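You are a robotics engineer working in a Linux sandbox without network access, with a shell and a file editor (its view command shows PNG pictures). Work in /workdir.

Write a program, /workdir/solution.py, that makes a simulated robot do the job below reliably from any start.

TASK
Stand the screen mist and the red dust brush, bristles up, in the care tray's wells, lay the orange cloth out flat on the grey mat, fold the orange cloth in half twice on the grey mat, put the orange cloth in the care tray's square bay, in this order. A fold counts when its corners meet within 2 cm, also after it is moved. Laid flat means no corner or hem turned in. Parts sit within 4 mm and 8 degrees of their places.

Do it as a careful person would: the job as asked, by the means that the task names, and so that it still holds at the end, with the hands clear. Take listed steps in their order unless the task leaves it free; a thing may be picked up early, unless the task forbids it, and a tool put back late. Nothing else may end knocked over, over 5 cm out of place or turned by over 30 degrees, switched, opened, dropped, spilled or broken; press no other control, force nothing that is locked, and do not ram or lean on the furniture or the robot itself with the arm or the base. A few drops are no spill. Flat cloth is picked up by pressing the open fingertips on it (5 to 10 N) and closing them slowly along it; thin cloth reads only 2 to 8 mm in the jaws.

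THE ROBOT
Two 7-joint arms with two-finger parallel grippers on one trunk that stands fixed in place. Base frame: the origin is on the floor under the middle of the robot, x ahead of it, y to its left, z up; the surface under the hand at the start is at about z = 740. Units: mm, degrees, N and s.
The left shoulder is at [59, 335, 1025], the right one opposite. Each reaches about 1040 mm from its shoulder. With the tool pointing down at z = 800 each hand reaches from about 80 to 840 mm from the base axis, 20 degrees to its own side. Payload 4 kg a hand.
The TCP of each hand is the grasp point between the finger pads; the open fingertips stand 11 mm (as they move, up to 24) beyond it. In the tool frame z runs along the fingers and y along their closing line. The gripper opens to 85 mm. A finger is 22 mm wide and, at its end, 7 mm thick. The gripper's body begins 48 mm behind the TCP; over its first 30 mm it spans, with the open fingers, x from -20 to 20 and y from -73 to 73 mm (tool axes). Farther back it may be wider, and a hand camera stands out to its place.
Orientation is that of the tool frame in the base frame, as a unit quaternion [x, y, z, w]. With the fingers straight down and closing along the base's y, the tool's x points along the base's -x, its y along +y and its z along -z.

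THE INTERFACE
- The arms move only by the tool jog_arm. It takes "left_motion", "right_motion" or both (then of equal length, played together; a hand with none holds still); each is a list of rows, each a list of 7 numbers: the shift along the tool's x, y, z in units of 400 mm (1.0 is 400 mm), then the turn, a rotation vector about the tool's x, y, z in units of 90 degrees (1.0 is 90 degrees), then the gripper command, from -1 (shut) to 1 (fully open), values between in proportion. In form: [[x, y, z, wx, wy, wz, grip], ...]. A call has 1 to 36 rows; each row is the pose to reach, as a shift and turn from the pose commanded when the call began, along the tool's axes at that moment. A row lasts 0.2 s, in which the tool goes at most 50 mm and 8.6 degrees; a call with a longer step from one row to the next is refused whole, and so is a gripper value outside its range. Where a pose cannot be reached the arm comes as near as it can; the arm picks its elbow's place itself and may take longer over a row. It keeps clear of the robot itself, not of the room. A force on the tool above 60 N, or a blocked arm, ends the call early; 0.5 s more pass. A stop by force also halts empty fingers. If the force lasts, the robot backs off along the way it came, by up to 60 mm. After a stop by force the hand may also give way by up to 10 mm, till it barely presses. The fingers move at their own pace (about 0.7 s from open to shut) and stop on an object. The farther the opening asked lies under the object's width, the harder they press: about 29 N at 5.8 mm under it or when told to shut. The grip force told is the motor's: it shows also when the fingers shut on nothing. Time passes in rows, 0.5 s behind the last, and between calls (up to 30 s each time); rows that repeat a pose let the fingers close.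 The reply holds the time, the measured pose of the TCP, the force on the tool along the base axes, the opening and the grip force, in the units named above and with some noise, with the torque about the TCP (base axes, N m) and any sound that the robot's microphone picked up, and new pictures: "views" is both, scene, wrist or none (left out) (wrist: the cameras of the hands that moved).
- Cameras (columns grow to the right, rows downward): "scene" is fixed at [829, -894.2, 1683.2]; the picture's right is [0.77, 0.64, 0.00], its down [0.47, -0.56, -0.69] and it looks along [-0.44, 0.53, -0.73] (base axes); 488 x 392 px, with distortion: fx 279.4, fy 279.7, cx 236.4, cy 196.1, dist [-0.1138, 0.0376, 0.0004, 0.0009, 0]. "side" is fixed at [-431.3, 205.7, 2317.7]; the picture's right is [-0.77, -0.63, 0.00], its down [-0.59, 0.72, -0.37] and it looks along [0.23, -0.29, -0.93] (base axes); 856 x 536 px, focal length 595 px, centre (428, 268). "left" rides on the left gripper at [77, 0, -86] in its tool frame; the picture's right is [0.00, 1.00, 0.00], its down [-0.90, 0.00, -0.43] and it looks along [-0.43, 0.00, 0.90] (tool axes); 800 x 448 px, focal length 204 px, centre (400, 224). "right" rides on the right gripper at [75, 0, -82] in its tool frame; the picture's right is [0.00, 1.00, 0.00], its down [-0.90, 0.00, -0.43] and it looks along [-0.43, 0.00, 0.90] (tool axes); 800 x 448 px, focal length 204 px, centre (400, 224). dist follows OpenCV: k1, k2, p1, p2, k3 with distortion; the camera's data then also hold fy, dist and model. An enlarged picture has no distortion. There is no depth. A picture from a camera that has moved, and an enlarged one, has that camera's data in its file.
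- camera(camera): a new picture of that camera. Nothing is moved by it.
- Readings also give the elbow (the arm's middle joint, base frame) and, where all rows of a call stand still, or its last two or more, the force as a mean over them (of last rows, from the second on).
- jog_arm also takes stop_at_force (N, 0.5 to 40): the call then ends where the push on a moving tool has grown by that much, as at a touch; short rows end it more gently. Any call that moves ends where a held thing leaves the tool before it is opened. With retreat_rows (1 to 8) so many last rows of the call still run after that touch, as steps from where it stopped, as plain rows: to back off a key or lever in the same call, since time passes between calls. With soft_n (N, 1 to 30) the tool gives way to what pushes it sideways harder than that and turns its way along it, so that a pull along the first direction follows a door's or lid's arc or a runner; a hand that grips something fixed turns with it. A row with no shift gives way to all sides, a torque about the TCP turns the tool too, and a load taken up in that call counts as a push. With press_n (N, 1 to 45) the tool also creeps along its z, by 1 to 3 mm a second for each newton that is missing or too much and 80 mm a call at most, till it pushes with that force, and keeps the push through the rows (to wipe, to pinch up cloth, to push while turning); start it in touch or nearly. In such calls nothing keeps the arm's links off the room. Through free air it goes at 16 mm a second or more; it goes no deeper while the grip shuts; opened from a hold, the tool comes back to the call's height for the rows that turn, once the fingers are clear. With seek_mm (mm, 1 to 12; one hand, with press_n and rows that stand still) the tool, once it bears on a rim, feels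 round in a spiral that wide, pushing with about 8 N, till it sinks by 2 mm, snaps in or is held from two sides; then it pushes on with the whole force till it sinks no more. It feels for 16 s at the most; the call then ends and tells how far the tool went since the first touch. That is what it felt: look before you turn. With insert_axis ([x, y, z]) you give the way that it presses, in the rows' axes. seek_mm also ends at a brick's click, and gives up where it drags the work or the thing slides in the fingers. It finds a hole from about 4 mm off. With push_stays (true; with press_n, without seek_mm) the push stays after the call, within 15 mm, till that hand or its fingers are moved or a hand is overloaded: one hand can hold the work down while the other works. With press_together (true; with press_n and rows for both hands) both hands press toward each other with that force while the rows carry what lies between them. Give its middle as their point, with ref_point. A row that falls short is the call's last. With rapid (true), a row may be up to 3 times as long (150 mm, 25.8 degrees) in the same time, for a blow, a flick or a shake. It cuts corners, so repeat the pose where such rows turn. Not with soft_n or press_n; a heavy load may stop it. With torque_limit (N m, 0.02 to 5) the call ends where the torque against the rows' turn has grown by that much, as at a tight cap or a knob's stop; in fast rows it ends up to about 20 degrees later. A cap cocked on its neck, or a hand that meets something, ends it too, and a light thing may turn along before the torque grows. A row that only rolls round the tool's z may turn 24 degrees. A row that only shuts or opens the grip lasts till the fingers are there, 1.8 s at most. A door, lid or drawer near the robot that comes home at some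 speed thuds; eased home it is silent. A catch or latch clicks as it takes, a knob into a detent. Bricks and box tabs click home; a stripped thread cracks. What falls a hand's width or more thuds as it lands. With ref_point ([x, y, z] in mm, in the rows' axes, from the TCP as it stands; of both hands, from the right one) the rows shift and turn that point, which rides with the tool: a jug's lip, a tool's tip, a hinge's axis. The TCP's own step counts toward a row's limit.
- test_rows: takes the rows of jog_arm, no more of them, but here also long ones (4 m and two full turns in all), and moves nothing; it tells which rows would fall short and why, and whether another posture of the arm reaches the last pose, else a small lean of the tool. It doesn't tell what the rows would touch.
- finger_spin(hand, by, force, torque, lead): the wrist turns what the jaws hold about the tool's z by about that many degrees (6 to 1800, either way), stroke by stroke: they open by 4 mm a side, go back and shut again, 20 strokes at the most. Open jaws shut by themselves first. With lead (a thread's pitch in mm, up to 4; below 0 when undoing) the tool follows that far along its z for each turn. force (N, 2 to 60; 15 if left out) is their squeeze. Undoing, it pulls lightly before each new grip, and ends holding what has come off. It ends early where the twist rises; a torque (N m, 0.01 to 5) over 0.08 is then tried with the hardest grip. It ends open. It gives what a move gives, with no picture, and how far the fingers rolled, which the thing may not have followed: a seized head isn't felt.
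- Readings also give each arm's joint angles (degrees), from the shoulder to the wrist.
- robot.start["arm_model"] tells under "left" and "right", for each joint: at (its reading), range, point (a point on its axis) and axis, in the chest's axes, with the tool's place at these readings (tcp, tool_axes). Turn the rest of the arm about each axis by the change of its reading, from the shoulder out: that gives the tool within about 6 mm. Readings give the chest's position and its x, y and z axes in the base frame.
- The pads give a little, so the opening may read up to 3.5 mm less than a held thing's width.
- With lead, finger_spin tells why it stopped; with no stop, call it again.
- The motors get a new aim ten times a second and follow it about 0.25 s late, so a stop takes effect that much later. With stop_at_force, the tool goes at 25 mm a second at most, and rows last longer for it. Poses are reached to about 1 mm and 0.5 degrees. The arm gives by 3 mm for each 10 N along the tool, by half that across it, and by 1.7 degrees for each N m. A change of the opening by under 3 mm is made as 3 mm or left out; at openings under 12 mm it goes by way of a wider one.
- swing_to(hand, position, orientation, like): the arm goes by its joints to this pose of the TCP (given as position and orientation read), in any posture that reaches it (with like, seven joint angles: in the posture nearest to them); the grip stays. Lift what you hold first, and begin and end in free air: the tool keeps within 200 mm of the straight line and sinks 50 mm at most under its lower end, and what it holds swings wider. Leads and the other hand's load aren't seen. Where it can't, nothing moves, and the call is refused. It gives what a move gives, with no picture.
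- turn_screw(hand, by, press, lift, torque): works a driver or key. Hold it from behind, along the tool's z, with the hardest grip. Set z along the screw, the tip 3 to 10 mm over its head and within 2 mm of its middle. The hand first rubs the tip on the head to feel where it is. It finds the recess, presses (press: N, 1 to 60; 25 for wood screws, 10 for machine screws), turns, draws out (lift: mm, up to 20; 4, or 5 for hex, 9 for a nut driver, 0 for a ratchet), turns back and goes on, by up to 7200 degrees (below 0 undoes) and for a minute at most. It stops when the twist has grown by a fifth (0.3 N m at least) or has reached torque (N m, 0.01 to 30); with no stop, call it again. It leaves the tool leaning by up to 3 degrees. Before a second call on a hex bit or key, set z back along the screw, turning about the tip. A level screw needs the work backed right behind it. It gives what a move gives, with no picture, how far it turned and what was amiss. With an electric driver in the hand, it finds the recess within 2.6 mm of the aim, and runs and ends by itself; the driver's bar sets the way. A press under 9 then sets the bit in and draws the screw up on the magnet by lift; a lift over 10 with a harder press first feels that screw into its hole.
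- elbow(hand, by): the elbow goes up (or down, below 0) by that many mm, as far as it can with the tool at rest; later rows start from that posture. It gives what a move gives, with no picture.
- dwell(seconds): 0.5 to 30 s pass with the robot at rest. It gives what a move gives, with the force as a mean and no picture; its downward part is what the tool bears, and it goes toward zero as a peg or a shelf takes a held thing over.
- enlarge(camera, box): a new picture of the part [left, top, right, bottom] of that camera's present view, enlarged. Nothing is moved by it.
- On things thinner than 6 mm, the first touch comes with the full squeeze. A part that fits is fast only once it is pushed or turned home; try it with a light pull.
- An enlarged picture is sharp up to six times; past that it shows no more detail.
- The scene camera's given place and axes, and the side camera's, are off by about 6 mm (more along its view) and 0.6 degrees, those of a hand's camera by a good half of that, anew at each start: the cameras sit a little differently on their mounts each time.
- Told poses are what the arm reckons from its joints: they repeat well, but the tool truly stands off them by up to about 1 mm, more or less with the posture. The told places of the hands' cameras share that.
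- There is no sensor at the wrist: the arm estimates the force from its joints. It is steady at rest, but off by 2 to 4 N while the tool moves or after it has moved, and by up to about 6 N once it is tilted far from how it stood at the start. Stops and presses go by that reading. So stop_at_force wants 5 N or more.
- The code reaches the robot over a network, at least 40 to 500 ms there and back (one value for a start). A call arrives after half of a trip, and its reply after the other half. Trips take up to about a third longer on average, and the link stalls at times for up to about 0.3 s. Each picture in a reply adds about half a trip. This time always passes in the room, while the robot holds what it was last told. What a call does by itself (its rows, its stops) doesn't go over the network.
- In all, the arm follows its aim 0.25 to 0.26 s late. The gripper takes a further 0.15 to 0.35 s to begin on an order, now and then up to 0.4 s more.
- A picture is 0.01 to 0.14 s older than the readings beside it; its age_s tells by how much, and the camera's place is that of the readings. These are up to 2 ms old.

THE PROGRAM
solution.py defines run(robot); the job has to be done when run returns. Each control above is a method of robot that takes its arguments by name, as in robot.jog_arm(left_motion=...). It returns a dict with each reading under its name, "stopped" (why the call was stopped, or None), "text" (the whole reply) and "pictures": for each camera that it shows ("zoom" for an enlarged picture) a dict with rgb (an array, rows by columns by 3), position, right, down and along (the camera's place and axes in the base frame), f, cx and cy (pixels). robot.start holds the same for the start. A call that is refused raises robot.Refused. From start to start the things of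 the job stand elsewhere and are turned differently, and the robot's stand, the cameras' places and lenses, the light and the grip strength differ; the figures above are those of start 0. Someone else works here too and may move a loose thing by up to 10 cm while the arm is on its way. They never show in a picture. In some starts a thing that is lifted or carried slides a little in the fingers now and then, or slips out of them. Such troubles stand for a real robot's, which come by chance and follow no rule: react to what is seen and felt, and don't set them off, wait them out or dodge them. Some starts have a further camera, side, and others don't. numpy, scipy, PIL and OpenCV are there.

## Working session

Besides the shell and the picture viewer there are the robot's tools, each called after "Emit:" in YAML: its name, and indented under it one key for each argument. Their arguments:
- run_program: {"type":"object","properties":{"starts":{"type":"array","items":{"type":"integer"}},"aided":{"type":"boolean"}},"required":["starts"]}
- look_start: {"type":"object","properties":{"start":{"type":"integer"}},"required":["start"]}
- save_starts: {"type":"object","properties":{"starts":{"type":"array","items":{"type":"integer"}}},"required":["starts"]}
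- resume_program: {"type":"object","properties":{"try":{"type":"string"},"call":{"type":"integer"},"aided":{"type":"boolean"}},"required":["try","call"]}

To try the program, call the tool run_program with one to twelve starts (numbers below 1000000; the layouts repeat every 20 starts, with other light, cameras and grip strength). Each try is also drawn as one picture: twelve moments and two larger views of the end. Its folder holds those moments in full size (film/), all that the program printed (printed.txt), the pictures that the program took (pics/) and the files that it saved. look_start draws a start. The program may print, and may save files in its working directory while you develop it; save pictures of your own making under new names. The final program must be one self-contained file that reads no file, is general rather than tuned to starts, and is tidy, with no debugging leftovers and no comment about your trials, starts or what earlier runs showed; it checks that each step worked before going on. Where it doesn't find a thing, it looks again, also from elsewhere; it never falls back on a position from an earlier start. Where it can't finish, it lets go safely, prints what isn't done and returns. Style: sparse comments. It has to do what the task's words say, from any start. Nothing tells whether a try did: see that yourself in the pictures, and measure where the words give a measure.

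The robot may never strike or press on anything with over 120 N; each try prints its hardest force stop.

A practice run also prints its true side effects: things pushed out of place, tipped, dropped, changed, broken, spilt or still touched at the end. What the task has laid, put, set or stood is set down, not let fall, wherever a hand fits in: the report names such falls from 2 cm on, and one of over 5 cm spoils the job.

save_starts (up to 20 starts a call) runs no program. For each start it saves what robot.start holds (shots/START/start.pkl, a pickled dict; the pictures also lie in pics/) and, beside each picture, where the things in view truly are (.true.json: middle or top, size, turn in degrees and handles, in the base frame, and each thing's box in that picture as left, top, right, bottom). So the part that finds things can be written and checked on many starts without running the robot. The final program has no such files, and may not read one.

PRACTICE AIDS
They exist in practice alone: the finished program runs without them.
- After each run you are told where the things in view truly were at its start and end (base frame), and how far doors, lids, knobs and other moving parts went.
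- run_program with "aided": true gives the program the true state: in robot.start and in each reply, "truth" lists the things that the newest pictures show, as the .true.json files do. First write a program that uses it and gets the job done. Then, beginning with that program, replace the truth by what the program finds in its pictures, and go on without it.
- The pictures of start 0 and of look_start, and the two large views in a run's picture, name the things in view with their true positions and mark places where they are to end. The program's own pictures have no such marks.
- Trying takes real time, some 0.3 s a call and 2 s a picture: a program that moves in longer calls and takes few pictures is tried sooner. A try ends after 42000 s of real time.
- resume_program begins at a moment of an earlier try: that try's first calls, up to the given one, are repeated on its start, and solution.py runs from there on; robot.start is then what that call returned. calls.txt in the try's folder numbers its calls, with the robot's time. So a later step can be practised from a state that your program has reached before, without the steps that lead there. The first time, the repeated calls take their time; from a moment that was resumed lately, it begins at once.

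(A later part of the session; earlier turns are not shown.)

```bash
cd /workdir && cat src/cloth.py
```

```text
def in_turn(ranked, misses):
    """The best of them; after some misses the second best gets its turn."""
    return ranked[min(misses // 2 % 2, len(ranked) - 1)]


class Pinch:
    """The fingers start span apart along out; the outer one does its share of gathering the cloth."""

    def __init__(self, middle, out, span, share=0.5, tilt=None):
        self.start, self.out, self.span, self.share = np.array(middle[:2], float), unit(out), span, share
        self.end, self.tilt = self.middle(0), tilt

    @classmethod
    def at_hem(cls, outer, inward, span):
        """The outer fingertip stands on outer, and the inner one stays where it is."""
        return cls(outer + unit(inward) * (span / 2 + 3.5), -inward, span, 1.0)

    @classmethod
    def at_corner(cls, corner, span):
        return [cls.at_hem(corner.tip + corner.inward * 7, corner.inward, span)] + [
            cls.at_hem(corner.tip + corner.legs[leg] * 3 + corner.legs[1 - leg] * 9, corner.legs[leg], span) for leg in (0, 1)]

    @classmethod
    def at_side(cls, sight, corner, other, span):
        """Best closed along the side that leads off from the line to the other hand: then no cloth overhangs the fingers."""
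        inward = unit(other - corner.tip)
        down = normal(inward) * np.sign(normal(inward) @ (sight.line.mean(0) - corner.tip))
        leg = corner.legs[1 - corner.leg_to(other)[0]]
        way = toward(heading(down) + np.clip(wrap(heading(leg) - heading(down)), -45, 45))
        steps = np.arange(-25.0, 120)
        for inset in (10, 16, 22, 28):
            line = corner.tip + unit(inward - way * (inward @ way)) * inset + steps[:, None] * way
            covered = np.flatnonzero(sight.covers(line))
            if len(covered) > span + 12:
                return [cls.at_hem(line[covered[0]] + way * 5, way, span)] + cls.at_corner(corner, span)[:1]
        return cls.at_corner(corner, span)

    def middle(self, opening):
        return self.start - self.out * (self.span - opening) * (self.share - 0.5)

    def footprint(self):
        return self.start + np.linspace(-0.55, 0.4, 20)[:, None] * self.span * self.out


class Hands(Placer):
    """Pinches, carries and lets go of cloth."""

    def __init__(self, robot):
        super().__init__(robot)
        self.grips = {}
        self.taut = CLOTH

    def aim(self, h, pinch):
        """Gives the pinch a tilt for this hand; tells whether the hand reaches it and stays clear of the tray."""
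        away = heading(pinch.start - self.arms[h].shoulder[:2])
        pinch.tilt = self.level_tilt(h, [pinch.start, pinch.end], away + wrap(heading(pinch.out) + 90 - away, 180))
        jaws = pinch.start + np.array([[-1], [1]]) * pinch.out * (pinch.span / 2 + 18)
        return pinch.tilt is not None and self.tray.outside(jaws).min() > 16

    def best_pinch(self, h, sight, pinches):
        """The cost and the pinch on the smoothest cloth that the hand reaches well; earlier ones are preferred."""
        costs = [(min(sight.roughness(k.footprint()), 4) / 2 + k.tilt[1] / 20 + 0.8 * (i > 0), k)
                 for i, k in enumerate(pinches) if self.aim(h, k)]
        return min(costs, key=lambda item: item[0], default=(np.inf, None))

    def clash(self, pinches):
        """Whether the two hands or their cameras would come too near to each other."""
        if len(pinches) < 2:
            return False
        left, right = (at(pinches[h].end, 0) + turn_of(pinches[h].tilt).apply([[0, 0, -110], [77, 0, -110], [0, 0, -300]])
                       for h in HANDS)
        return (np.linalg.norm(left[:, None] - right, axis=2) < np.array([[150, 100, 0], [100, 75, 0], [0, 0, 170]])).any()

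    def grips_now(self):
        return {h: Pinch(self.tip(h), k.out, k.span, tilt=self.tilt(h)) for h, k in self.grips.items()}

    def touch_down(self, places, tilts, openings, clear=90):
        """Brings the parted fingertips down to just over the places."""
        def pose(h, height):
            return at(places[h], self.floor(places[h]) + height) - to_tip(tilts[h], openings[h]), tilts[h], openings[h]

        def over(h):
            p = pose(h, clear)[0]
            return p, self.lean_to_reach(h, p, tilts[h], spare=5), openings[h]

        if (self.run({h: [over(h), pose(h, 50)] for h in places})
                and self.run({h: [pose(h, 18), pose(h, 4)] for h in places}, step=25)):
            return True
        self.rise(places)
        return False

    def pinch(self, pinches, press=9, tidy=True):
        """Presses the open fingertips on the cloth and closes them along it; tells whether all hands hold it."""
        if not self.touch_down({h: k.start for h, k in pinches.items()}, {h: k.tilt for h, k in pinches.items()},
                               {h: k.span for h, k in pinches.items()}):
            return False
        self.run({h: [(None,)] for h in pinches}, hold=4, press_n=press)
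        return self.gather(pinches, press, tidy)

    def gather(self, pinches, press=9, tidy=True):
        for _ in range(5):
            wide = {h: min(self.width(h), k.span) for h, k in pinches.items()}
            shares = np.linspace(1, 0, int(max(wide.values()) / 6) + 2)[1:]
            if self.run({h: [(self.pos(h) + at(k.middle(w) - k.middle(wide[h]), 0), None, w) for w in shares * wide[h]]
                         for h, k in pinches.items()}, hold=3, press_n=press):
                break
        for h, k in pinches.items():
            self.grips[h] = k
        self.run({h: [(self.pos(h) + UP * 20,)] for h in pinches}, step=10, hold=1)
        if all(self.holds(h) for h in pinches):
            return True
        if tidy:
            self.unpinch(pinches)
        else:
            self.let_go(pinches)
        return False

    def holds(self, h):
        return self.width(h) > 0.6

    def tip(self, h):
        return self.pos(h) + to_tip(self.tilt(h))

    def tip_pose(self, h, u, v, height, yaw, pitch=0.0):
        """The pose that has the shut fingertips over this place of the mat."""
        tip = at(self.mat.world(u, v), self.z + height)
        tilt = self.reachable(h, tip + UP * 24, yaw, pitch)
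        return tip - to_tip(tilt), tilt

    def lifted(self, h, height):
        tip = at(self.tip(h), self.z + height)
        tilt = self.lean_to_reach(h, tip + UP * 24, self.tilt(h))
        return tip - to_tip(tilt), tilt

    def carry(self, paths, step=40, hold=0):
        self.run(paths, step=step, hold=hold)
        if not all(self.holds(h) and norm(self.pos(h) - path[-1][0]) < 20 for h, path in paths.items()):
            raise Slipped

    def outward(self, h):
        """Which way the outer finger of the hand's pinch now faces."""
        pinch = self.grips[h]
        return toward(heading(pinch.out) + self.tilt(h)[0] - pinch.tilt[0])

    def unpinch(self, hands, pull=0.0):
        """Presses the pleat down and draws it open again; for a pull the outer finger bears the more."""
        outs = {h: self.outward(h) for h in hands}
        self.run({h: [(self.pos(h) - UP * (self.tip(h)[2] - self.z - 3), rolled(self.tilt(h), outs[h], 2.5 * (pull > 0)))]
                  for h in hands}, step=10)
        self.run({h: [(None,)] for h in hands}, hold=3, press_n=5)
        paths = {}
        for h in hands:
            k, out = self.grips.pop(h), at(outs[h], 0)
            paths[h] = [(self.pos(h) + out * w * (k.share - 0.5), None, w) for w in np.linspace(0, k.span + 5, 10)[1:]]
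            paths[h] += [(paths[h][-1][0] + out * s,) for s in np.arange(6, pull + 1, 6)]
        self.run(paths, hold=1, press_n=5)
        self.run({h: [(self.pos(h) + UP * 30,)] for h in hands}, step=15)

    def let_go(self, hands):
        """Opens the hands where they are, low over the bench, and lifts them off."""
        self.run({h: [(None, None, 50)] for h in hands}, hold=3)
        self.rise(hands)
        for h in hands:
            self.grips.pop(h, None)

    def recover(self):
        """After a slip, trails what still hangs from the hands onto the mat and lets go."""
        held = [h for h in self.grips if self.holds(h)]
        free = [h for h in HANDS if h not in held]
        if free:
            self.rise(free, 200)
            self.run({h: [(*self.rest_pose(h), 85)] for h in free})
        if held:
            paths = {}
            for h in held:
                u, v = self.mat.local(self.tip(h))
                drop = self.tip(h)[2] - self.z
                u = np.clip(u + np.sign(-u) * drop * 0.7, -120, 100) if len(held) > 1 else np.clip(u, -100, 60)
                v = np.clip(v + (len(held) == 1) * SIDE[h] * drop * 0.7, -220, 160)
                paths[h] = [self.tip_pose(h, u, v, 14, self.tilt(h)[0])]
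            self.run(paths, step=32)
            self.let_go(held)
        self.grips = {}

    def look(self):
        """Shows the cloth to the cameras of the hands that are free, if need be from several places."""
        hands = [h for h in HANDS if h not in self.grips]
        for shift in (vec(0, 0), vec(40, -200), vec(0, 200), vec(-100, 0)):
            view, paths = Frame(self.mat.world(shift), self.mat.angle), {}
            for h in hands:
                p = at(view.world(-90, 165 * SIDE[h] - (25 if len(hands) > 1 else 105 * SIDE[h])), self.z + 320)
                low = at(self.pos(h), max(self.pos(h)[2], self.z + 130))
                paths[h] = [(low, self.lean_to_reach(h, low, self.tilt(h))), (p, self.reachable(h, p, view.angle, 8), 85)]
            arrived = self.run(paths, hold=1)
            if any([self.unwind(h) for h in hands]) or not arrived:
                self.run({h: [(path[-1][0],), path[-1]] for h, path in paths.items()}, hold=1)
            area = lift_to(Frame(view.world(-15, -90), view.angle, (225, 340)).corners(), self.z)
            sight = Sight.of([self.picture(h, area) for h in hands], Chart(view.world(0, -90), vec(300, 440), self.z + 1),
                             [self.tip(h) for h in self.grips])
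            if sight:
                return sight
        raise GiveUp("the orange cloth was not found")


class Cloth(Hands):
    """Lays the cloth out flat."""

    def stretch(self, most=390):
        """Draws the hands apart until the cloth between them is taut, and tells how far apart that is."""
        across = self.tip("left") - self.tip("right")
        more = unit(across) * max(most - norm(across), 6) / 2
        self.run({h: [(self.pos(h) + SIDE[h] * more,)] for h in HANDS}, step=2, stop_at_force=5)
        if not all(self.holds(h) for h in HANDS):
            raise Slipped
        self.taut = norm(self.tip("left") - self.tip("right"))
        return self.taut

    def abreast(self, width, yaws, *places):
        """Paths that keep the hands that far apart across the mat; places are a way along the mat and a height."""
        return {h: [self.tip_pose(h, u, min(0.0, 150 - width / 2) + SIDE[h] * width / 2, z, yaws[h]) for u, z in places]
                for h in HANDS}

    def hoist(self):
        """Lifts the cloth until it hangs taut between the hands."""
        across = self.tip("left")[:2] - self.tip("right")[:2]
        turn = wrap(self.mat.angle + 90 - heading(across))
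        high = self.abreast(max(norm(across), 190), {h: np.clip(self.tilt(h)[0] + turn, -100, 100) for h in HANDS}, (-110, 315))
        self.carry({h: [self.lifted(h, 150)] + high[h] for h in HANDS}, hold=1)
        self.stretch()

    def lay_away(self):
        """Lays the hanging cloth down away from the robot; tells where the hands then hold it."""
        width, yaws = self.taut - 8, {h: self.tilt(h)[0] for h in HANDS}
        hang = 265 if width < 300 else 215
        end = np.clip(750 - self.mat.middle[0], hang - 180, 115)
        self.carry(self.abreast(width, yaws, (end - hang - 10, 310), (end - hang, hang), (end - 50, 50), (end, 14)), step=32)
        return [self.tip(h)[:2] for h in HANDS]

    def pinch_best(self, h, sight, options, misses):
        """Options are costs with the pinches that could serve; tells whether the hand holds, None if none would do."""
        ranked = [(cost + more, pinch) for cost, pinches in options for more, pinch in [self.best_pinch(h, sight, pinches)]]
        ranked = [pinch for cost, pinch in sorted(ranked, key=lambda item: item[0])
                  if cost < np.inf and not self.clash({**self.grips_now(), h: pinch})]
        return self.pinch({h: in_turn(ranked, misses)}, tidy=False) if ranked else None

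    def turn_over(self):
        """Lays the hanging cloth down. If it lies doubled, the right hand changes to a free corner and it is laid down again."""
        spent = self.lay_away()
        self.let_go(["right"])
        for misses in range(2):
            sight = self.look()
            if any(cost < 3.5 and not (a.near(spent) or b.near(spent)) for cost, a, b in sight.pairs(spent, self.mat.axes[1])):
                break
            options = [(sight.side_cost(c.tip, spent[0]) + c.cost / 2, Pinch.at_side(sight, c, spent[0], SPANS[misses]))
                       for c in sight.corners if not c.near(spent)]
            held = self.pinch_best("right", sight, options, misses)
            if held:
                self.hoist()
                spent = self.lay_away()
            if held or held is None:
                break
        self.let_go(list(self.grips))
        return spent

    def trail(self):
        """Hangs the cloth from the right hand and trails it across the mat."""
        lane, yaw = np.clip(600 - self.mat.middle[0], -100, -40), np.clip(self.tilt("right")[0], -45, 60)
        path = [self.lifted("right", 200)] + [self.tip_pose("right", lane, v, z, yaw) for v, z in ((0, 420), (110, 410))]
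        self.carry({"right": path}, hold=2)
        self.carry({"right": [self.tip_pose("right", lane, v, z, yaw)
                              for v, z in ((70, 350), (-175, 80), (-245, 18), (-270, 9))]}, step=32)

    def open_up(self, sight, misses):
        """From a heap to a cloth that has hung from both hands; tells where they let go, None after a miss."""
        def ends(sight, anchor, scale, misses):
            return [(c.cost - norm(c.tip - anchor) / scale, Pinch.at_corner(c, SPANS[misses % 3])) for c in sight.corners]

        aside = at(self.mat.world(-120, 400), self.z + 360)
        self.go("left", aside, self.reachable("left", aside, 0))
        if not self.pinch_best("right", sight, ends(sight, sight.line.mean(0), 60, misses), misses):
            return None
        self.trail()
        for misses in range(4):
            sight = self.look()
            held = self.pinch_best("left", sight, ends(sight, self.tip("right")[:2], 35, misses), misses)
            if held:
                self.hoist()
                return self.turn_over()
            if held is None:
                break
        self.let_go(["right"])
        return []

    def lay_flat(self, way, span):
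        """Lays the hanging cloth flat toward (-1) or away from (1) the robot, and draws the pinches open."""
        hang, width = CLOTH - span - 8, self.taut - 8
        end = self.centre() + way * (CLOTH / 2 - span - 30)
        yaws = {h: self.mat.angle + 90 * np.sign(self.tilt(h)[0]) for h in HANDS}

        def poses(*places):
            return self.abreast(width, yaws, *[(end - way * back, z) for back, z in places])

        self.carry(poses((hang + 70, hang + 40)), hold=2)
        self.carry(poses((hang + 45, hang - 5), (40, 55), (-12, 34), (-4, 16)), step=28)
        self.carry(poses((0, 7)), step=10)
        self.unpinch(HANDS, 18)

    def turn_out(self, sight, spent, stalls, misses):
        """Lays the cloth out by two of its corners; tells where it was left untidy, None after a miss."""
        span, across, ranked = SPANS[misses % 3], self.mat.axes[1], []
        # A side hem that is turned in stays clamped in the pinches until the cloth gets a quarter turn.
        clamped = sight.open > 0.6 and not spent and (self.taut < SHORT or stalls % 3 == 2)
        for cost, left, right in sight.pairs(spent, across, sight.open > 0.5 and not spent)[:6]:
            best = {h: self.best_pinch(h, sight, Pinch.at_side(sight, c, other.tip, span))
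                    for h, c, other in (("left", left, right), ("right", right, left))}
            cost += sum(more for more, _ in best.values()) / 2 + 1.5 * clamped * (unit(left.tip - right.tip) @ across > 0.7)
            if cost < np.inf and not self.clash({h: k for h, (_, k) in best.items()}):
                ranked.append((cost, free_hem(left, right), {h: k for h, (_, k) in best.items()}))
        if not ranked:
            return self.open_up(sight, misses)
        _, free, pinches = in_turn(sorted(ranked, key=lambda item: item[0]), misses)
        if not self.pinch(pinches, tidy=False):
            return None
        self.hoist()
        if free or (sight.open > 0.6 and (self.taut < SHORT or stalls % 3 == 1)):
            for way in (-1, 1):
                if all(self.outward(h) @ self.mat.axes[0] * way > 0.5 for h in HANDS):
                    self.lay_flat(way, span)
                    return []
        return self.turn_over()

    def tug(self, sight, end, pull):
        """Draws the corners of the near (-1) or far (1) hem apart and away from the cloth's middle."""
        square = sight.box(self.mat.angle)[0]
        out = square.axes[0] * end
        tips = {h: sight.tip_toward(out + square.axes[1] * SIDE[h]) for h in HANDS}
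        across, slack = unit(tips["left"] - tips["right"]), np.clip(CLOTH - norm(tips["left"] - tips["right"]), 0, 50)
        starts = {h: tips[h] - out * 11 - across * SIDE[h] * 20 for h in HANDS}
        moves = {h: out * pull + across * SIDE[h] * (slack / 2 + 1) for h in HANDS}
        tilts = {h: self.level_tilt(h, [starts[h], starts[h] + moves[h]], square.angle) for h in HANDS}
        if all(tilt is not None for tilt in tilts.values()) and self.touch_down(starts, tilts, dict.fromkeys(HANDS, 20), 60):
            self.run({h: [(None,)] * 4 + [(self.pos(h) + at(moves[h], 0),)] for h in HANDS}, step=5, press_n=6)
            self.run({h: [(self.pos(h) + UP * 45,)] for h in HANDS}, step=25)

    def smooth(self, sight):
        """Draws the rucks out by the near corners, then by the far ones, and so brings the cloth to its place."""
        for end, beyond in ((-1, 12), (1, 0)):
            square = sight.box(self.mat.angle)[0]
            hem = end * self.mat.local(square.middle)[0] + square.half[0]
            self.tug(sight, end, np.clip(end * self.centre() + CLOTH / 2 + beyond - hem, CLOTH - 2 * square.half[0] + 8, 70))
            sight = self.look()
        return sight

    def centre(self):
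        """Where along the mat the cloth's middle is to lie: nearer to the robot on a far mat."""
        return float(np.clip(650 - self.mat.middle[0], -24, 0))

    def flat(self, sight):
        """Whether the cloth lies on the mat at its full size, with no corner or hem turned in."""
        square, gap = sight.box(self.mat.angle)
        return (square.half.min() > CLOTH / 2 - 4.5 and gap < 10 and sight.area > 3.84 * square.half.prod()
                and self.mat.outside(sight.line).max() < 0 and abs(square.angle - self.mat.angle) < 15)

    def smoothed(self, sight):
        """Smooths a cloth that is all but flat, as long as that helps."""
        for _ in range(2):
            square, gap = sight.box(self.mat.angle)
            if self.flat(sight) or sight.open < 0.76 or gap > 60 or square.half.min() < 120 or abs(square.angle - self.mat.angle) > 15:
                break
            before, sight = sight, self.smooth(sight)
            if sight.open < before.open + 0.015:
                break
        return sight

    def spread(self):
        """Works on the cloth until it lies flat, and tells the square that it covers."""
        misses = stalls = was = 0
        spent = []
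        for _ in range(ROUNDS):
            sight = self.look() if spent else self.smoothed(self.look())
            if self.flat(sight):
                return sight.box(self.mat.angle)[0]
            if not misses:
                stalls, was = stalls + 1 if 0.55 < sight.open < was + 0.05 else 0, sight.open
            try:
                done = self.turn_out(sight, spent, stalls, misses) if sight.open > 0.3 else self.open_up(sight, misses)
            except Slipped:
                self.recover()
                done = []
            misses, spent = (misses + 1, spent) if done is None else (0, done)
        raise GiveUp("the orange cloth does not lie flat")
```

```bash
cd /workdir && cat src/items.py src/vis.py
```

```text
class Grasp:
    """The fingertips reach depth beyond the spot, and are open by spare more than the girth that they are to hold."""

    def __init__(self, spot, tilt, depth, girth, spare, cost, stands=False):
        self.tilt, self.girth, self.opening, self.cost, self.stands = tilt, girth, girth + spare, cost, stands
        self.p = spot + turn_of(tilt).apply([0, 0, depth - tip_length(girth)])
        self.room = 0.0

    def hand(self):
        """Points on the fingers, their links, the gripper's body and its camera."""
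        half, end = self.opening / 2, tip_length(self.opening)
        blocks = (((-11, -4, 4, 11), np.arange(self.girth / 2 + 2, half + 8), (end, end - 10, end - 20)),
                  ((-11, 11), (half, half + 12, half + 22), (end - 40,)), ((-20, 20), (0, 35, 70), (-48,)),
                  ((60, 95), (0, 25), (-75, -100)))
        points = np.vstack([list(itertools.product(*block)) for block in blocks])
        return self.p + turn_of(self.tilt).apply(np.vstack([points, points * vec(1, -1, 1)]))


class Placer(Eyes):
    """Stands the round things in their wells, with the left hand."""

    foot_in_hand = girth = None

    def overview(self, turn):
        """A picture of the bench to the mat's left; each turn has another viewpoint."""
        u, v, height = ((-60, 310, 240), (-10, 200, 290), (-110, 400, 290), (20, 330, 330), (-60, 20, 300))[turn % 5]
        p = at(self.mat.world(u, v), self.z + height)
        self.rise(["left"], 150)
        self.go("left", p, self.reachable("left", p, self.mat.angle, 15), 85, hold=1)
        return self.picture("left")

    def see_tray(self):
        for turn in range(4):
            pic = self.overview(turn)
            tray = find_tray(pic, self.mat.world(20, 290), self.z)
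            if tray:
                self.tray = tray
                return pic
        raise GiveUp("the care tray was not found")

    def floor(self, xy):
        return self.z + FLOOR * (self.tray.outside(xy) < 0)

    def close_up(self, item, xy, tilt, opening, aside=0.0):
        """A picture from just over the place, a little to the camera's side of it."""
        p = at(xy[:2] + toward(tilt[0]) * 25 + toward(tilt[0] + 90) * aside, self.z + 130)
        self.go("left", p, self.lean_to_reach("left", p, tilt, spare=5), opening, hold=1)
        return self.picture("left", Pose(at(xy, self.z)).box(item.height, item.radius + 45))

    def any_pose(self, item, xy):
        """The pose of a thing that doesn't stand upright, from two sides."""
        pics = [self.close_up(item, xy, (0, 12), 85, aside) for aside in (-55, 55)]
        axes = [at(way, 0) for way in circle(8)]
        seeds = [item.fit(pics, Pose(at(xy, self.floor(xy) + item.radius) - axis * item.grip * 0.7, axis)) for axis in axes]
        seeds = sorted(seeds, key=lambda pose: -pose.match)[:3] + [Pose(at(xy, self.floor(xy) + 10))]
        return max((item.fit(pics, pose, 5) for pose in seeds), key=lambda pose: pose.match)

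    def locate(self, item, pic):
        for turn in range(1, 6):
            spots = item.spots(pic, self.z)
            poses = [item.fit([pic], Pose(at(xy, self.floor(xy)))) for xy in spots]
            best = max(poses, key=lambda pose: pose.match, default=None)
            if best and best.match > 0.5 and self.tray.outside(best.foot) > 0:
                return best
            for xy in spots[:2]:
                pose = self.any_pose(item, xy)
                if pose.match > 0.5:
                    return pose if pose.lean > 6 else Pose(pose.foot)
            pic = self.overview(turn)
        raise GiveUp(f"the {item.name} was not found")

    def place_pitch(self, item):
        tilt = self.level_tilt("left", [self.tray.world(item.well.place + vec(15, 0))], 0, 90)
        if tilt is None:
            raise GiveUp("the wells are out of reach")
        return max(tilt[1], 8.0)

    def room(self, points, others):
        """How far the points stay from the bench, the tray, its wells and the other things."""
        height, inside = points[:, 2] - self.z, self.tray.outside(points)
        wall = np.minimum(np.abs(inside + 1.5), np.maximum(np.abs(self.tray.local(points)[:, 0] - DIVIDER), inside)) - 1.5
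        posts = [(self.tray.world(it.well.place), it.well.outer, it.well.height) for it in (MIST, BRUSH)]
        posts += [(xy, other.radius, other.height + FLOOR) for other, xy in others]
        gaps = [np.maximum(np.linalg.norm(points[:, :2] - xy, axis=1) - radius, height - top) for xy, radius, top in posts]
        return min(np.min(gaps), np.maximum(wall, height - RIM).min(), 4 * (height - FLOOR * (inside < 0)).min())

    def best_grasp(self, grasps, others, ample):
        for grasp in grasps:
            grasp.room = self.room(grasp.hand(), others)
            if self.arms["left"].slack(grasp.p + UP * 45, grasp.tilt) < 3:
                grasp.room -= 99
        return max(grasps, key=lambda grasp: min(grasp.room, ample) - grasp.cost)

    def upright_grasp(self, item, pose, others):
        spot, pitch = pose.foot + UP * item.grip, self.place_pitch(item)
        return self.best_grasp([Grasp(spot, vec(yaw, pitch, 0), 10, 2 * item.radius, 18, abs(yaw) / 30)
                                for yaw in (0, 15, -15, 28, -28, 60, -60, 90, -90)], others, 14)

    def fallen_grasp(self, item, pose, others):
        """Best a grasp that lets the hand stand the thing up; else any that has room, to lay it on the mat first."""
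        yaw, girth = wrap(heading(pose.axis)), 2 * item.radius
        pitch = max(self.place_pitch(item), pose.lean - 25) - pose.lean
        grasps = [Grasp(pose.foot + pose.axis * item.grip, vec(yaw, pitch, 0), 6, girth, 12, -2, stands=True)]
        for pitch, depth in itertools.product((0, 15, -15, 30, -30), (7, 4)):
            cost = abs(pitch) / 30 + (depth < 5) / 2
            for back, turn, roll in itertools.product((0, 10, 20), (0, 180), (0, 14, -14, 28, -28)):
                grasps.append(Grasp(pose.foot + pose.axis * (item.grip - back), vec(wrap(yaw + turn), pitch, roll),
                                    depth, girth, 6, cost + abs(roll) / 14))
            for aside, turn in itertools.product((0, 6, -6), (90, -90)) if item.height < 70 else ():
                spot = pose.foot + pose.axis * item.height / 2 + at(toward(yaw + 90), 0) * aside
                grasps.append(Grasp(spot, vec(wrap(yaw + turn), pitch, (pose.lean - 90) * np.sign(turn)), depth, item.height, 8, cost + 1.5))
        return self.best_grasp([grasp for grasp in grasps if abs(grasp.tilt[0]) < 125], others, 4)

    def roll_aside(self, item, pose):
        """Rolls a lying thing toward the tray's middle under the shut fingertips."""
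        top = pose.foot + pose.axis * item.grip * 0.8 + UP * item.radius
        way = toward(heading(pose.axis) + 90)
        inward = self.tray.world((BAY if self.tray.local(top)[0] < DIVIDER else item.well.place[0]), 0) - top[:2]
        tilt = self.reachable("left", top + UP * 24, wrap(heading(pose.axis), 180))
        self.run({"left": [(top + UP * up - to_tip(tilt), tilt, 0) for up in (70, 8)]}, hold=2)
        self.run({"left": [(None,)] * 6 + [(self.pos("left") + at(way, 0) * 18 * np.sign(way @ inward),)]}, step=4, press_n=4)

    def pick(self, item, pose, others):
        """Takes the thing and notes where its foot is in the tool's axes; tells the grasp, None if it failed."""
        grasp = (self.fallen_grasp if pose.lean else self.upright_grasp)(item, pose, others)
        for _ in range(0 if pose.lean else 3):
            seen = item.fit([self.close_up(item, pose.foot, grasp.tilt, grasp.opening)], pose)
            moved, pose = norm(seen.foot - pose.foot), seen
            if pose.match < 0.5:
                return None
            grasp = self.upright_grasp(item, pose, others)
            if moved < 10:
                break
        before = grasp.p - turn_of(grasp.tilt).apply([0, 0, 25 * bool(pose.lean)])
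        self.go("left", at(before, max(grasp.p[2] + 50, self.z + item.height + 32)), grasp.tilt, grasp.opening)
        if (pose.lean and grasp.room < 0.5) or not self.run({"left": [(before, grasp.tilt), (grasp.p,)]}, step=5, stop_at_force=9):
            return None
        if not pose.lean:
            seen = item.fit([self.picture("left", pose.box(item.height, item.radius + 15))], pose)
            if seen.match < 0.35 or norm(seen.foot - pose.foot) > 6:
                return None
        self.girth = grasp.girth
        self.go("left", w=grasp.girth - 8, hold=3)
        if not self.has():
            self.go("left", w=grasp.opening + 4, hold=2)
            return None
        self.foot_in_hand = self.rot("left").inv().apply(pose.foot - self.pos("left")) * vec(1, 0, 1)
        return grasp

    def has(self):
        return abs(self.width("left") - self.girth + 1) < 5.5

    def bring(self, foot, tilt, **kw):
        """Moves the foot of the held thing."""
        self.go("left", foot - turn_of(tilt).apply(self.foot_in_hand), tilt, **kw)
        if not self.has():
            raise Slipped

    def lower(self, foot, tilt):
        """Lets the held thing down until it bears; tells by how much it stays over the place."""
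        self.bring(foot - UP * 7, tilt, step=2.5, stop_at_force=7)
        return self.above(foot)

    def foot(self):
        return self.pos("left") + self.rot("left").apply(self.foot_in_hand)

    def above(self, foot):
        return (self.foot() - foot)[2]

    def release(self, item):
        self.go("left", w=self.girth + 16, hold=2)
        self.go("left", self.pos("left") + UP * (item.height - item.grip + 30), step=20)

    def set_on_mat(self, item, ahead, height, tilt):
        """Sets the held thing on the mat with its foot at that height, to take it anew from there."""
        foot = at(self.mat.world(np.clip(ahead - self.mat.middle[0], -160, 80), 100), self.z + height)
        self.bring(at(foot, self.foot()[2]), self.tilt("left"), step=30)
        self.bring(foot + UP * 40, tilt, step=30)
        self.bring(foot + UP * 14, tilt, step=15)
        self.lower(foot, tilt)
        self.release(item)

    def insert(self, item, tilt, height):
        """Carries the thing low over the tray, finds its well and lets it down in it; tells where that is, else None."""
        well, near = item.well, self.tray.world(item.well.place)
        self.bring(at(near - toward(tilt[0]) * 55, self.z + height), tilt, step=30, hold=1)
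        middle = well.find(self.picture("left", Pose(at(near, self.z + well.height)).box(0, 48)), near, self.z)
        if middle is None:
            return None
        seat = at(middle, self.z + FLOOR)
        self.bring(at(middle, self.z + RIM + 14), tilt, step=25)
        self.bring(at(middle, self.z + well.height + 8), tilt, step=8, hold=1)
        short = self.lower(seat, tilt)
        if short > 4:
            self.go("left", hold=2, press_n=12, seek_mm=6, insert_axis=self.rot("left").inv().apply(-UP).tolist())
            if self.above(seat) > 8.5:
                self.bring(at(middle, self.z + RIM + 18), tilt, step=15)
                return None
        self.release(item)
        return middle

    def seated(self, item, near):
        """Whether the thing stands on the floor of its well."""
        pic = self.close_up(item, near, (0, 10), 85)
        pose = item.fit([pic], Pose(at(near, self.z + FLOOR)), sunk=item.well.height - FLOOR)
        return pose.match > 0.5 and norm(pose.foot[:2] - near) < 4

    def deliver(self, item, pose, grasp, others):
        """Takes the held thing to its well, or to the mat if the grasp won't do for that; tells where the well is."""
        well = self.tray.world(item.well.place)
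        lane = Frame((pose.foot[:2] + well) / 2, heading(well - pose.foot[:2]), (norm(well - pose.foot[:2]) / 2, 0))
        height = 44 + item.radius * np.sin(np.radians(pose.lean))
        if any(lane.outside(xy) < 42 for _, xy in others):
            height = 70
        self.bring(at(self.foot(), self.z + height), grasp.tilt, step=15)
        yaw, pitch, roll = grasp.tilt
        if pose.lean and not grasp.stands:
            yaw = np.clip(yaw - wrap(heading(pose.axis)), -100, 100)
            self.set_on_mat(item, 470, item.radius * np.sin(np.radians(pose.lean)), vec(yaw, pitch, roll))
        elif pose.lean > 20 or abs(yaw) > 35:
            self.set_on_mat(item, 600, 0, vec(0 if pose.lean else yaw, pitch + pose.lean, 0))
        else:
            tilt = vec(np.clip(0.3 * yaw, -8, 8), pitch + pose.lean, 0)
            middle = self.insert(item, tilt, height)
            if middle is None:
                self.set_on_mat(item, 600, 0, tilt)
            return middle
        return None

    def stand_in_well(self, item, other):
        """Tells where the well is that the thing then stands in."""
        for _ in range(12):
            pic = self.see_tray()
            pose = self.locate(item, pic)
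            if norm(pose.foot[:2] - self.tray.world(item.well.place)) < 7 and not pose.lean and pose.foot[2] < self.z + FLOOR + 5:
                return pose.foot[:2]
            others = [(other, other.fit([pic], Pose(at(xy, self.floor(xy)))).foot[:2]) for xy in other.spots(pic, self.z)[:1]]
            grasp = self.pick(item, pose, others)
            if grasp is None:
                if pose.lean > 60 and self.tray.outside(pose.foot) < 25:
                    self.roll_aside(item, pose)
                continue
            try:
                middle = self.deliver(item, pose, grasp, others)
                if middle is not None and self.seated(item, middle):
                    return middle
            except Slipped:
                self.go("left", w=self.girth + 16, hold=2)
        raise GiveUp(f"the {item.name} is not in its well")


def project(pic, points):
    d = np.asarray(points, float) - pic["position"]
    depth = np.maximum(d @ pic["along"], 1e-3)
    x, y = (d @ pic["right"]) / depth, (d @ pic["down"]) / depth
    if pic.get("dist") is not None:
        k1, k2, p1, p2, k3 = pic["dist"]
        r2 = np.minimum(x * x + y * y, 6.0)
        grow = 1 + r2 * (k1 + r2 * (k2 + r2 * k3))
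        x, y = x * grow + 2 * p1 * x * y + p2 * (r2 + 2 * x * x), y * grow + 2 * p2 * x * y + p1 * (r2 + 2 * y * y)
    return np.stack([pic["cx"] + pic["f"] * x, pic["cy"] + pic.get("fy", pic["f"]) * y], -1)


def lift_to(xy, z):
    xy = np.asarray(xy, float)
    return np.concatenate([xy, np.broadcast_to(z, xy.shape[:-1])[..., None]], -1)


def sample(pic, image, points):
    """The image's values where the points show; NaN outside the picture."""
    uv = project(pic, points) - 0.5
    return ndimage.map_coordinates(image, [uv[..., 1], uv[..., 0]], order=1, cval=np.nan)


def remounted(pic, fix):
    """The picture with its camera shifted (mm) and turned (degrees) along its own axes."""
    axes = np.array([pic["right"], pic["down"], pic["along"]])
    right, down, along = Rotation.from_rotvec(fix[3:], degrees=True).as_matrix().T @ axes
    return dict(pic, position=pic["position"] + fix[:3] @ axes, right=right, down=down, along=along)


def channels(rgb, blur=0.7):
    return np.moveaxis(cv2.GaussianBlur(rgb.astype(np.float32), (0, 0), blur), -1, 0)


def warmth(rgb, blur=0.7):
    """Below zero on the green bench, near zero on grey, above zero on orange and red."""
    r, g, _ = channels(rgb, blur)
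    return (r - g) / (r + g + 8)


def green(rgb):
    r, g, b = channels(rgb)
    return (g - r > 0.14 * (r + g + 8)) & (g > b)


def grey(rgb):
    r, g, b = channels(rgb)
    return (np.abs(r - g) < 0.1 * (r + g)) & (np.abs(b - g) < 0.16 * (b + g)) & (g > 48)


def orange(rgb):
    r, g, b = channels(rgb)
    return (r - g > 0.04 * (r + g + 8)) & (r - b > 0.24 * (r + b + 8)) & (g > 0.28 * r)


def disc(radius):
    size = 2 * int(round(radius)) + 1
    return cv2.getStructuringElement(cv2.MORPH_ELLIPSE, (size, size))


def morph(mask, how, radius):
    return cv2.morphologyEx(mask.astype(np.uint8), how, disc(radius)) > 0


def largest(mask):
    labels, count = ndimage.label(mask)
    return labels == 1 + np.argmax(np.bincount(labels.ravel())[1:]) if count else mask


def hull_of(mask):
    out = np.zeros(mask.shape, np.uint8)
    if mask.any():
        cv2.fillConvexPoly(out, cv2.convexHull(cv2.findNonZero(mask.astype(np.uint8))), 1)
    return out > 0


class Chart:
    """A grid on a level; rows run along x, columns along y."""

    def __init__(self, middle, half, z, cell=1.0):
        self.cell, self.z = cell, z
        self.origin = np.asarray(middle[:2], float) - half
        self.shape = tuple((2 * np.asarray(half) / cell).astype(int) + 1)
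        self.xy = self.origin + np.moveaxis(np.indices(self.shape), 0, -1) * cell

    def draw(self, pic, image=None, z=None):
        uv = project(pic, lift_to(self.xy, self.z if z is None else z)).clip(-9, 9999).astype(np.float32) - 0.5
        return cv2.remap(pic["rgb"] if image is None else image, uv[..., 0], uv[..., 1], cv2.INTER_LINEAR)

    def mask(self, pic, test, z=None):
        return self.draw(pic, test(pic["rgb"]).astype(np.float32), z) > 0.5

    def read(self, image, xy):
        cells = np.moveaxis((np.asarray(xy, float) - self.origin) / self.cell, -1, 0)
        return ndimage.map_coordinates(image.astype(np.float32), cells.reshape(2, -1), order=1).reshape(cells.shape[1:])

    def outline(self, mask):
        """The border of the mask as points 1 mm apart, counterclockwise."""
        found, _ = cv2.findContours(mask.astype(np.uint8), cv2.RETR_EXTERNAL, cv2.CHAIN_APPROX_NONE)
        line = self.origin + max(found, key=len)[:, 0, ::-1] * self.cell
        if cv2.contourArea(line.astype(np.float32), True) < 0:
            line = line[::-1]
        line = ndimage.gaussian_filter1d(line, 1.0 / self.cell, axis=0, mode="wrap")
        line = np.vstack([line, line[:1]])
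        run = np.r_[0, np.cumsum(np.linalg.norm(np.diff(line, axis=0), axis=1))]
        return np.stack([np.interp(np.arange(0, run[-1]), run, line[:, k]) for k in (0, 1)], 1)


class Frame:
    """A place and heading on the bench, with half a length and half a width."""

    def __init__(self, middle, angle, half=(0.0, 0.0)):
        self.middle, self.angle, self.half = np.array(middle[:2], float), float(angle), np.array(half, float)
        self.axes = np.array([toward(angle), toward(angle + 90)])

    @classmethod
    def around(cls, points, near=0.0):
        box = cv2.boxPoints(cv2.minAreaRect(np.asarray(points, np.float32))).astype(float)
        frame = cls(box.mean(0), near + wrap(heading(box[1] - box[0]) - near, 90))
        frame.half = np.abs(frame.local(box)).mean(0)
        return frame

    def world(self, *uv):
        return self.middle + np.asarray(uv[0] if len(uv) == 1 else uv, float) @ self.axes

    def local(self, xy):
        return (np.asarray(xy, float)[..., :2] - self.middle) @ self.axes.T

    def outside(self, xy):
        return (np.abs(self.local(xy)) - self.half).max(-1)

    def corners(self, margin=0.0):
        return self.world(np.array([[-1, -1], [1, -1], [1, 1], [-1, 1]]) * (self.half + margin))
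```

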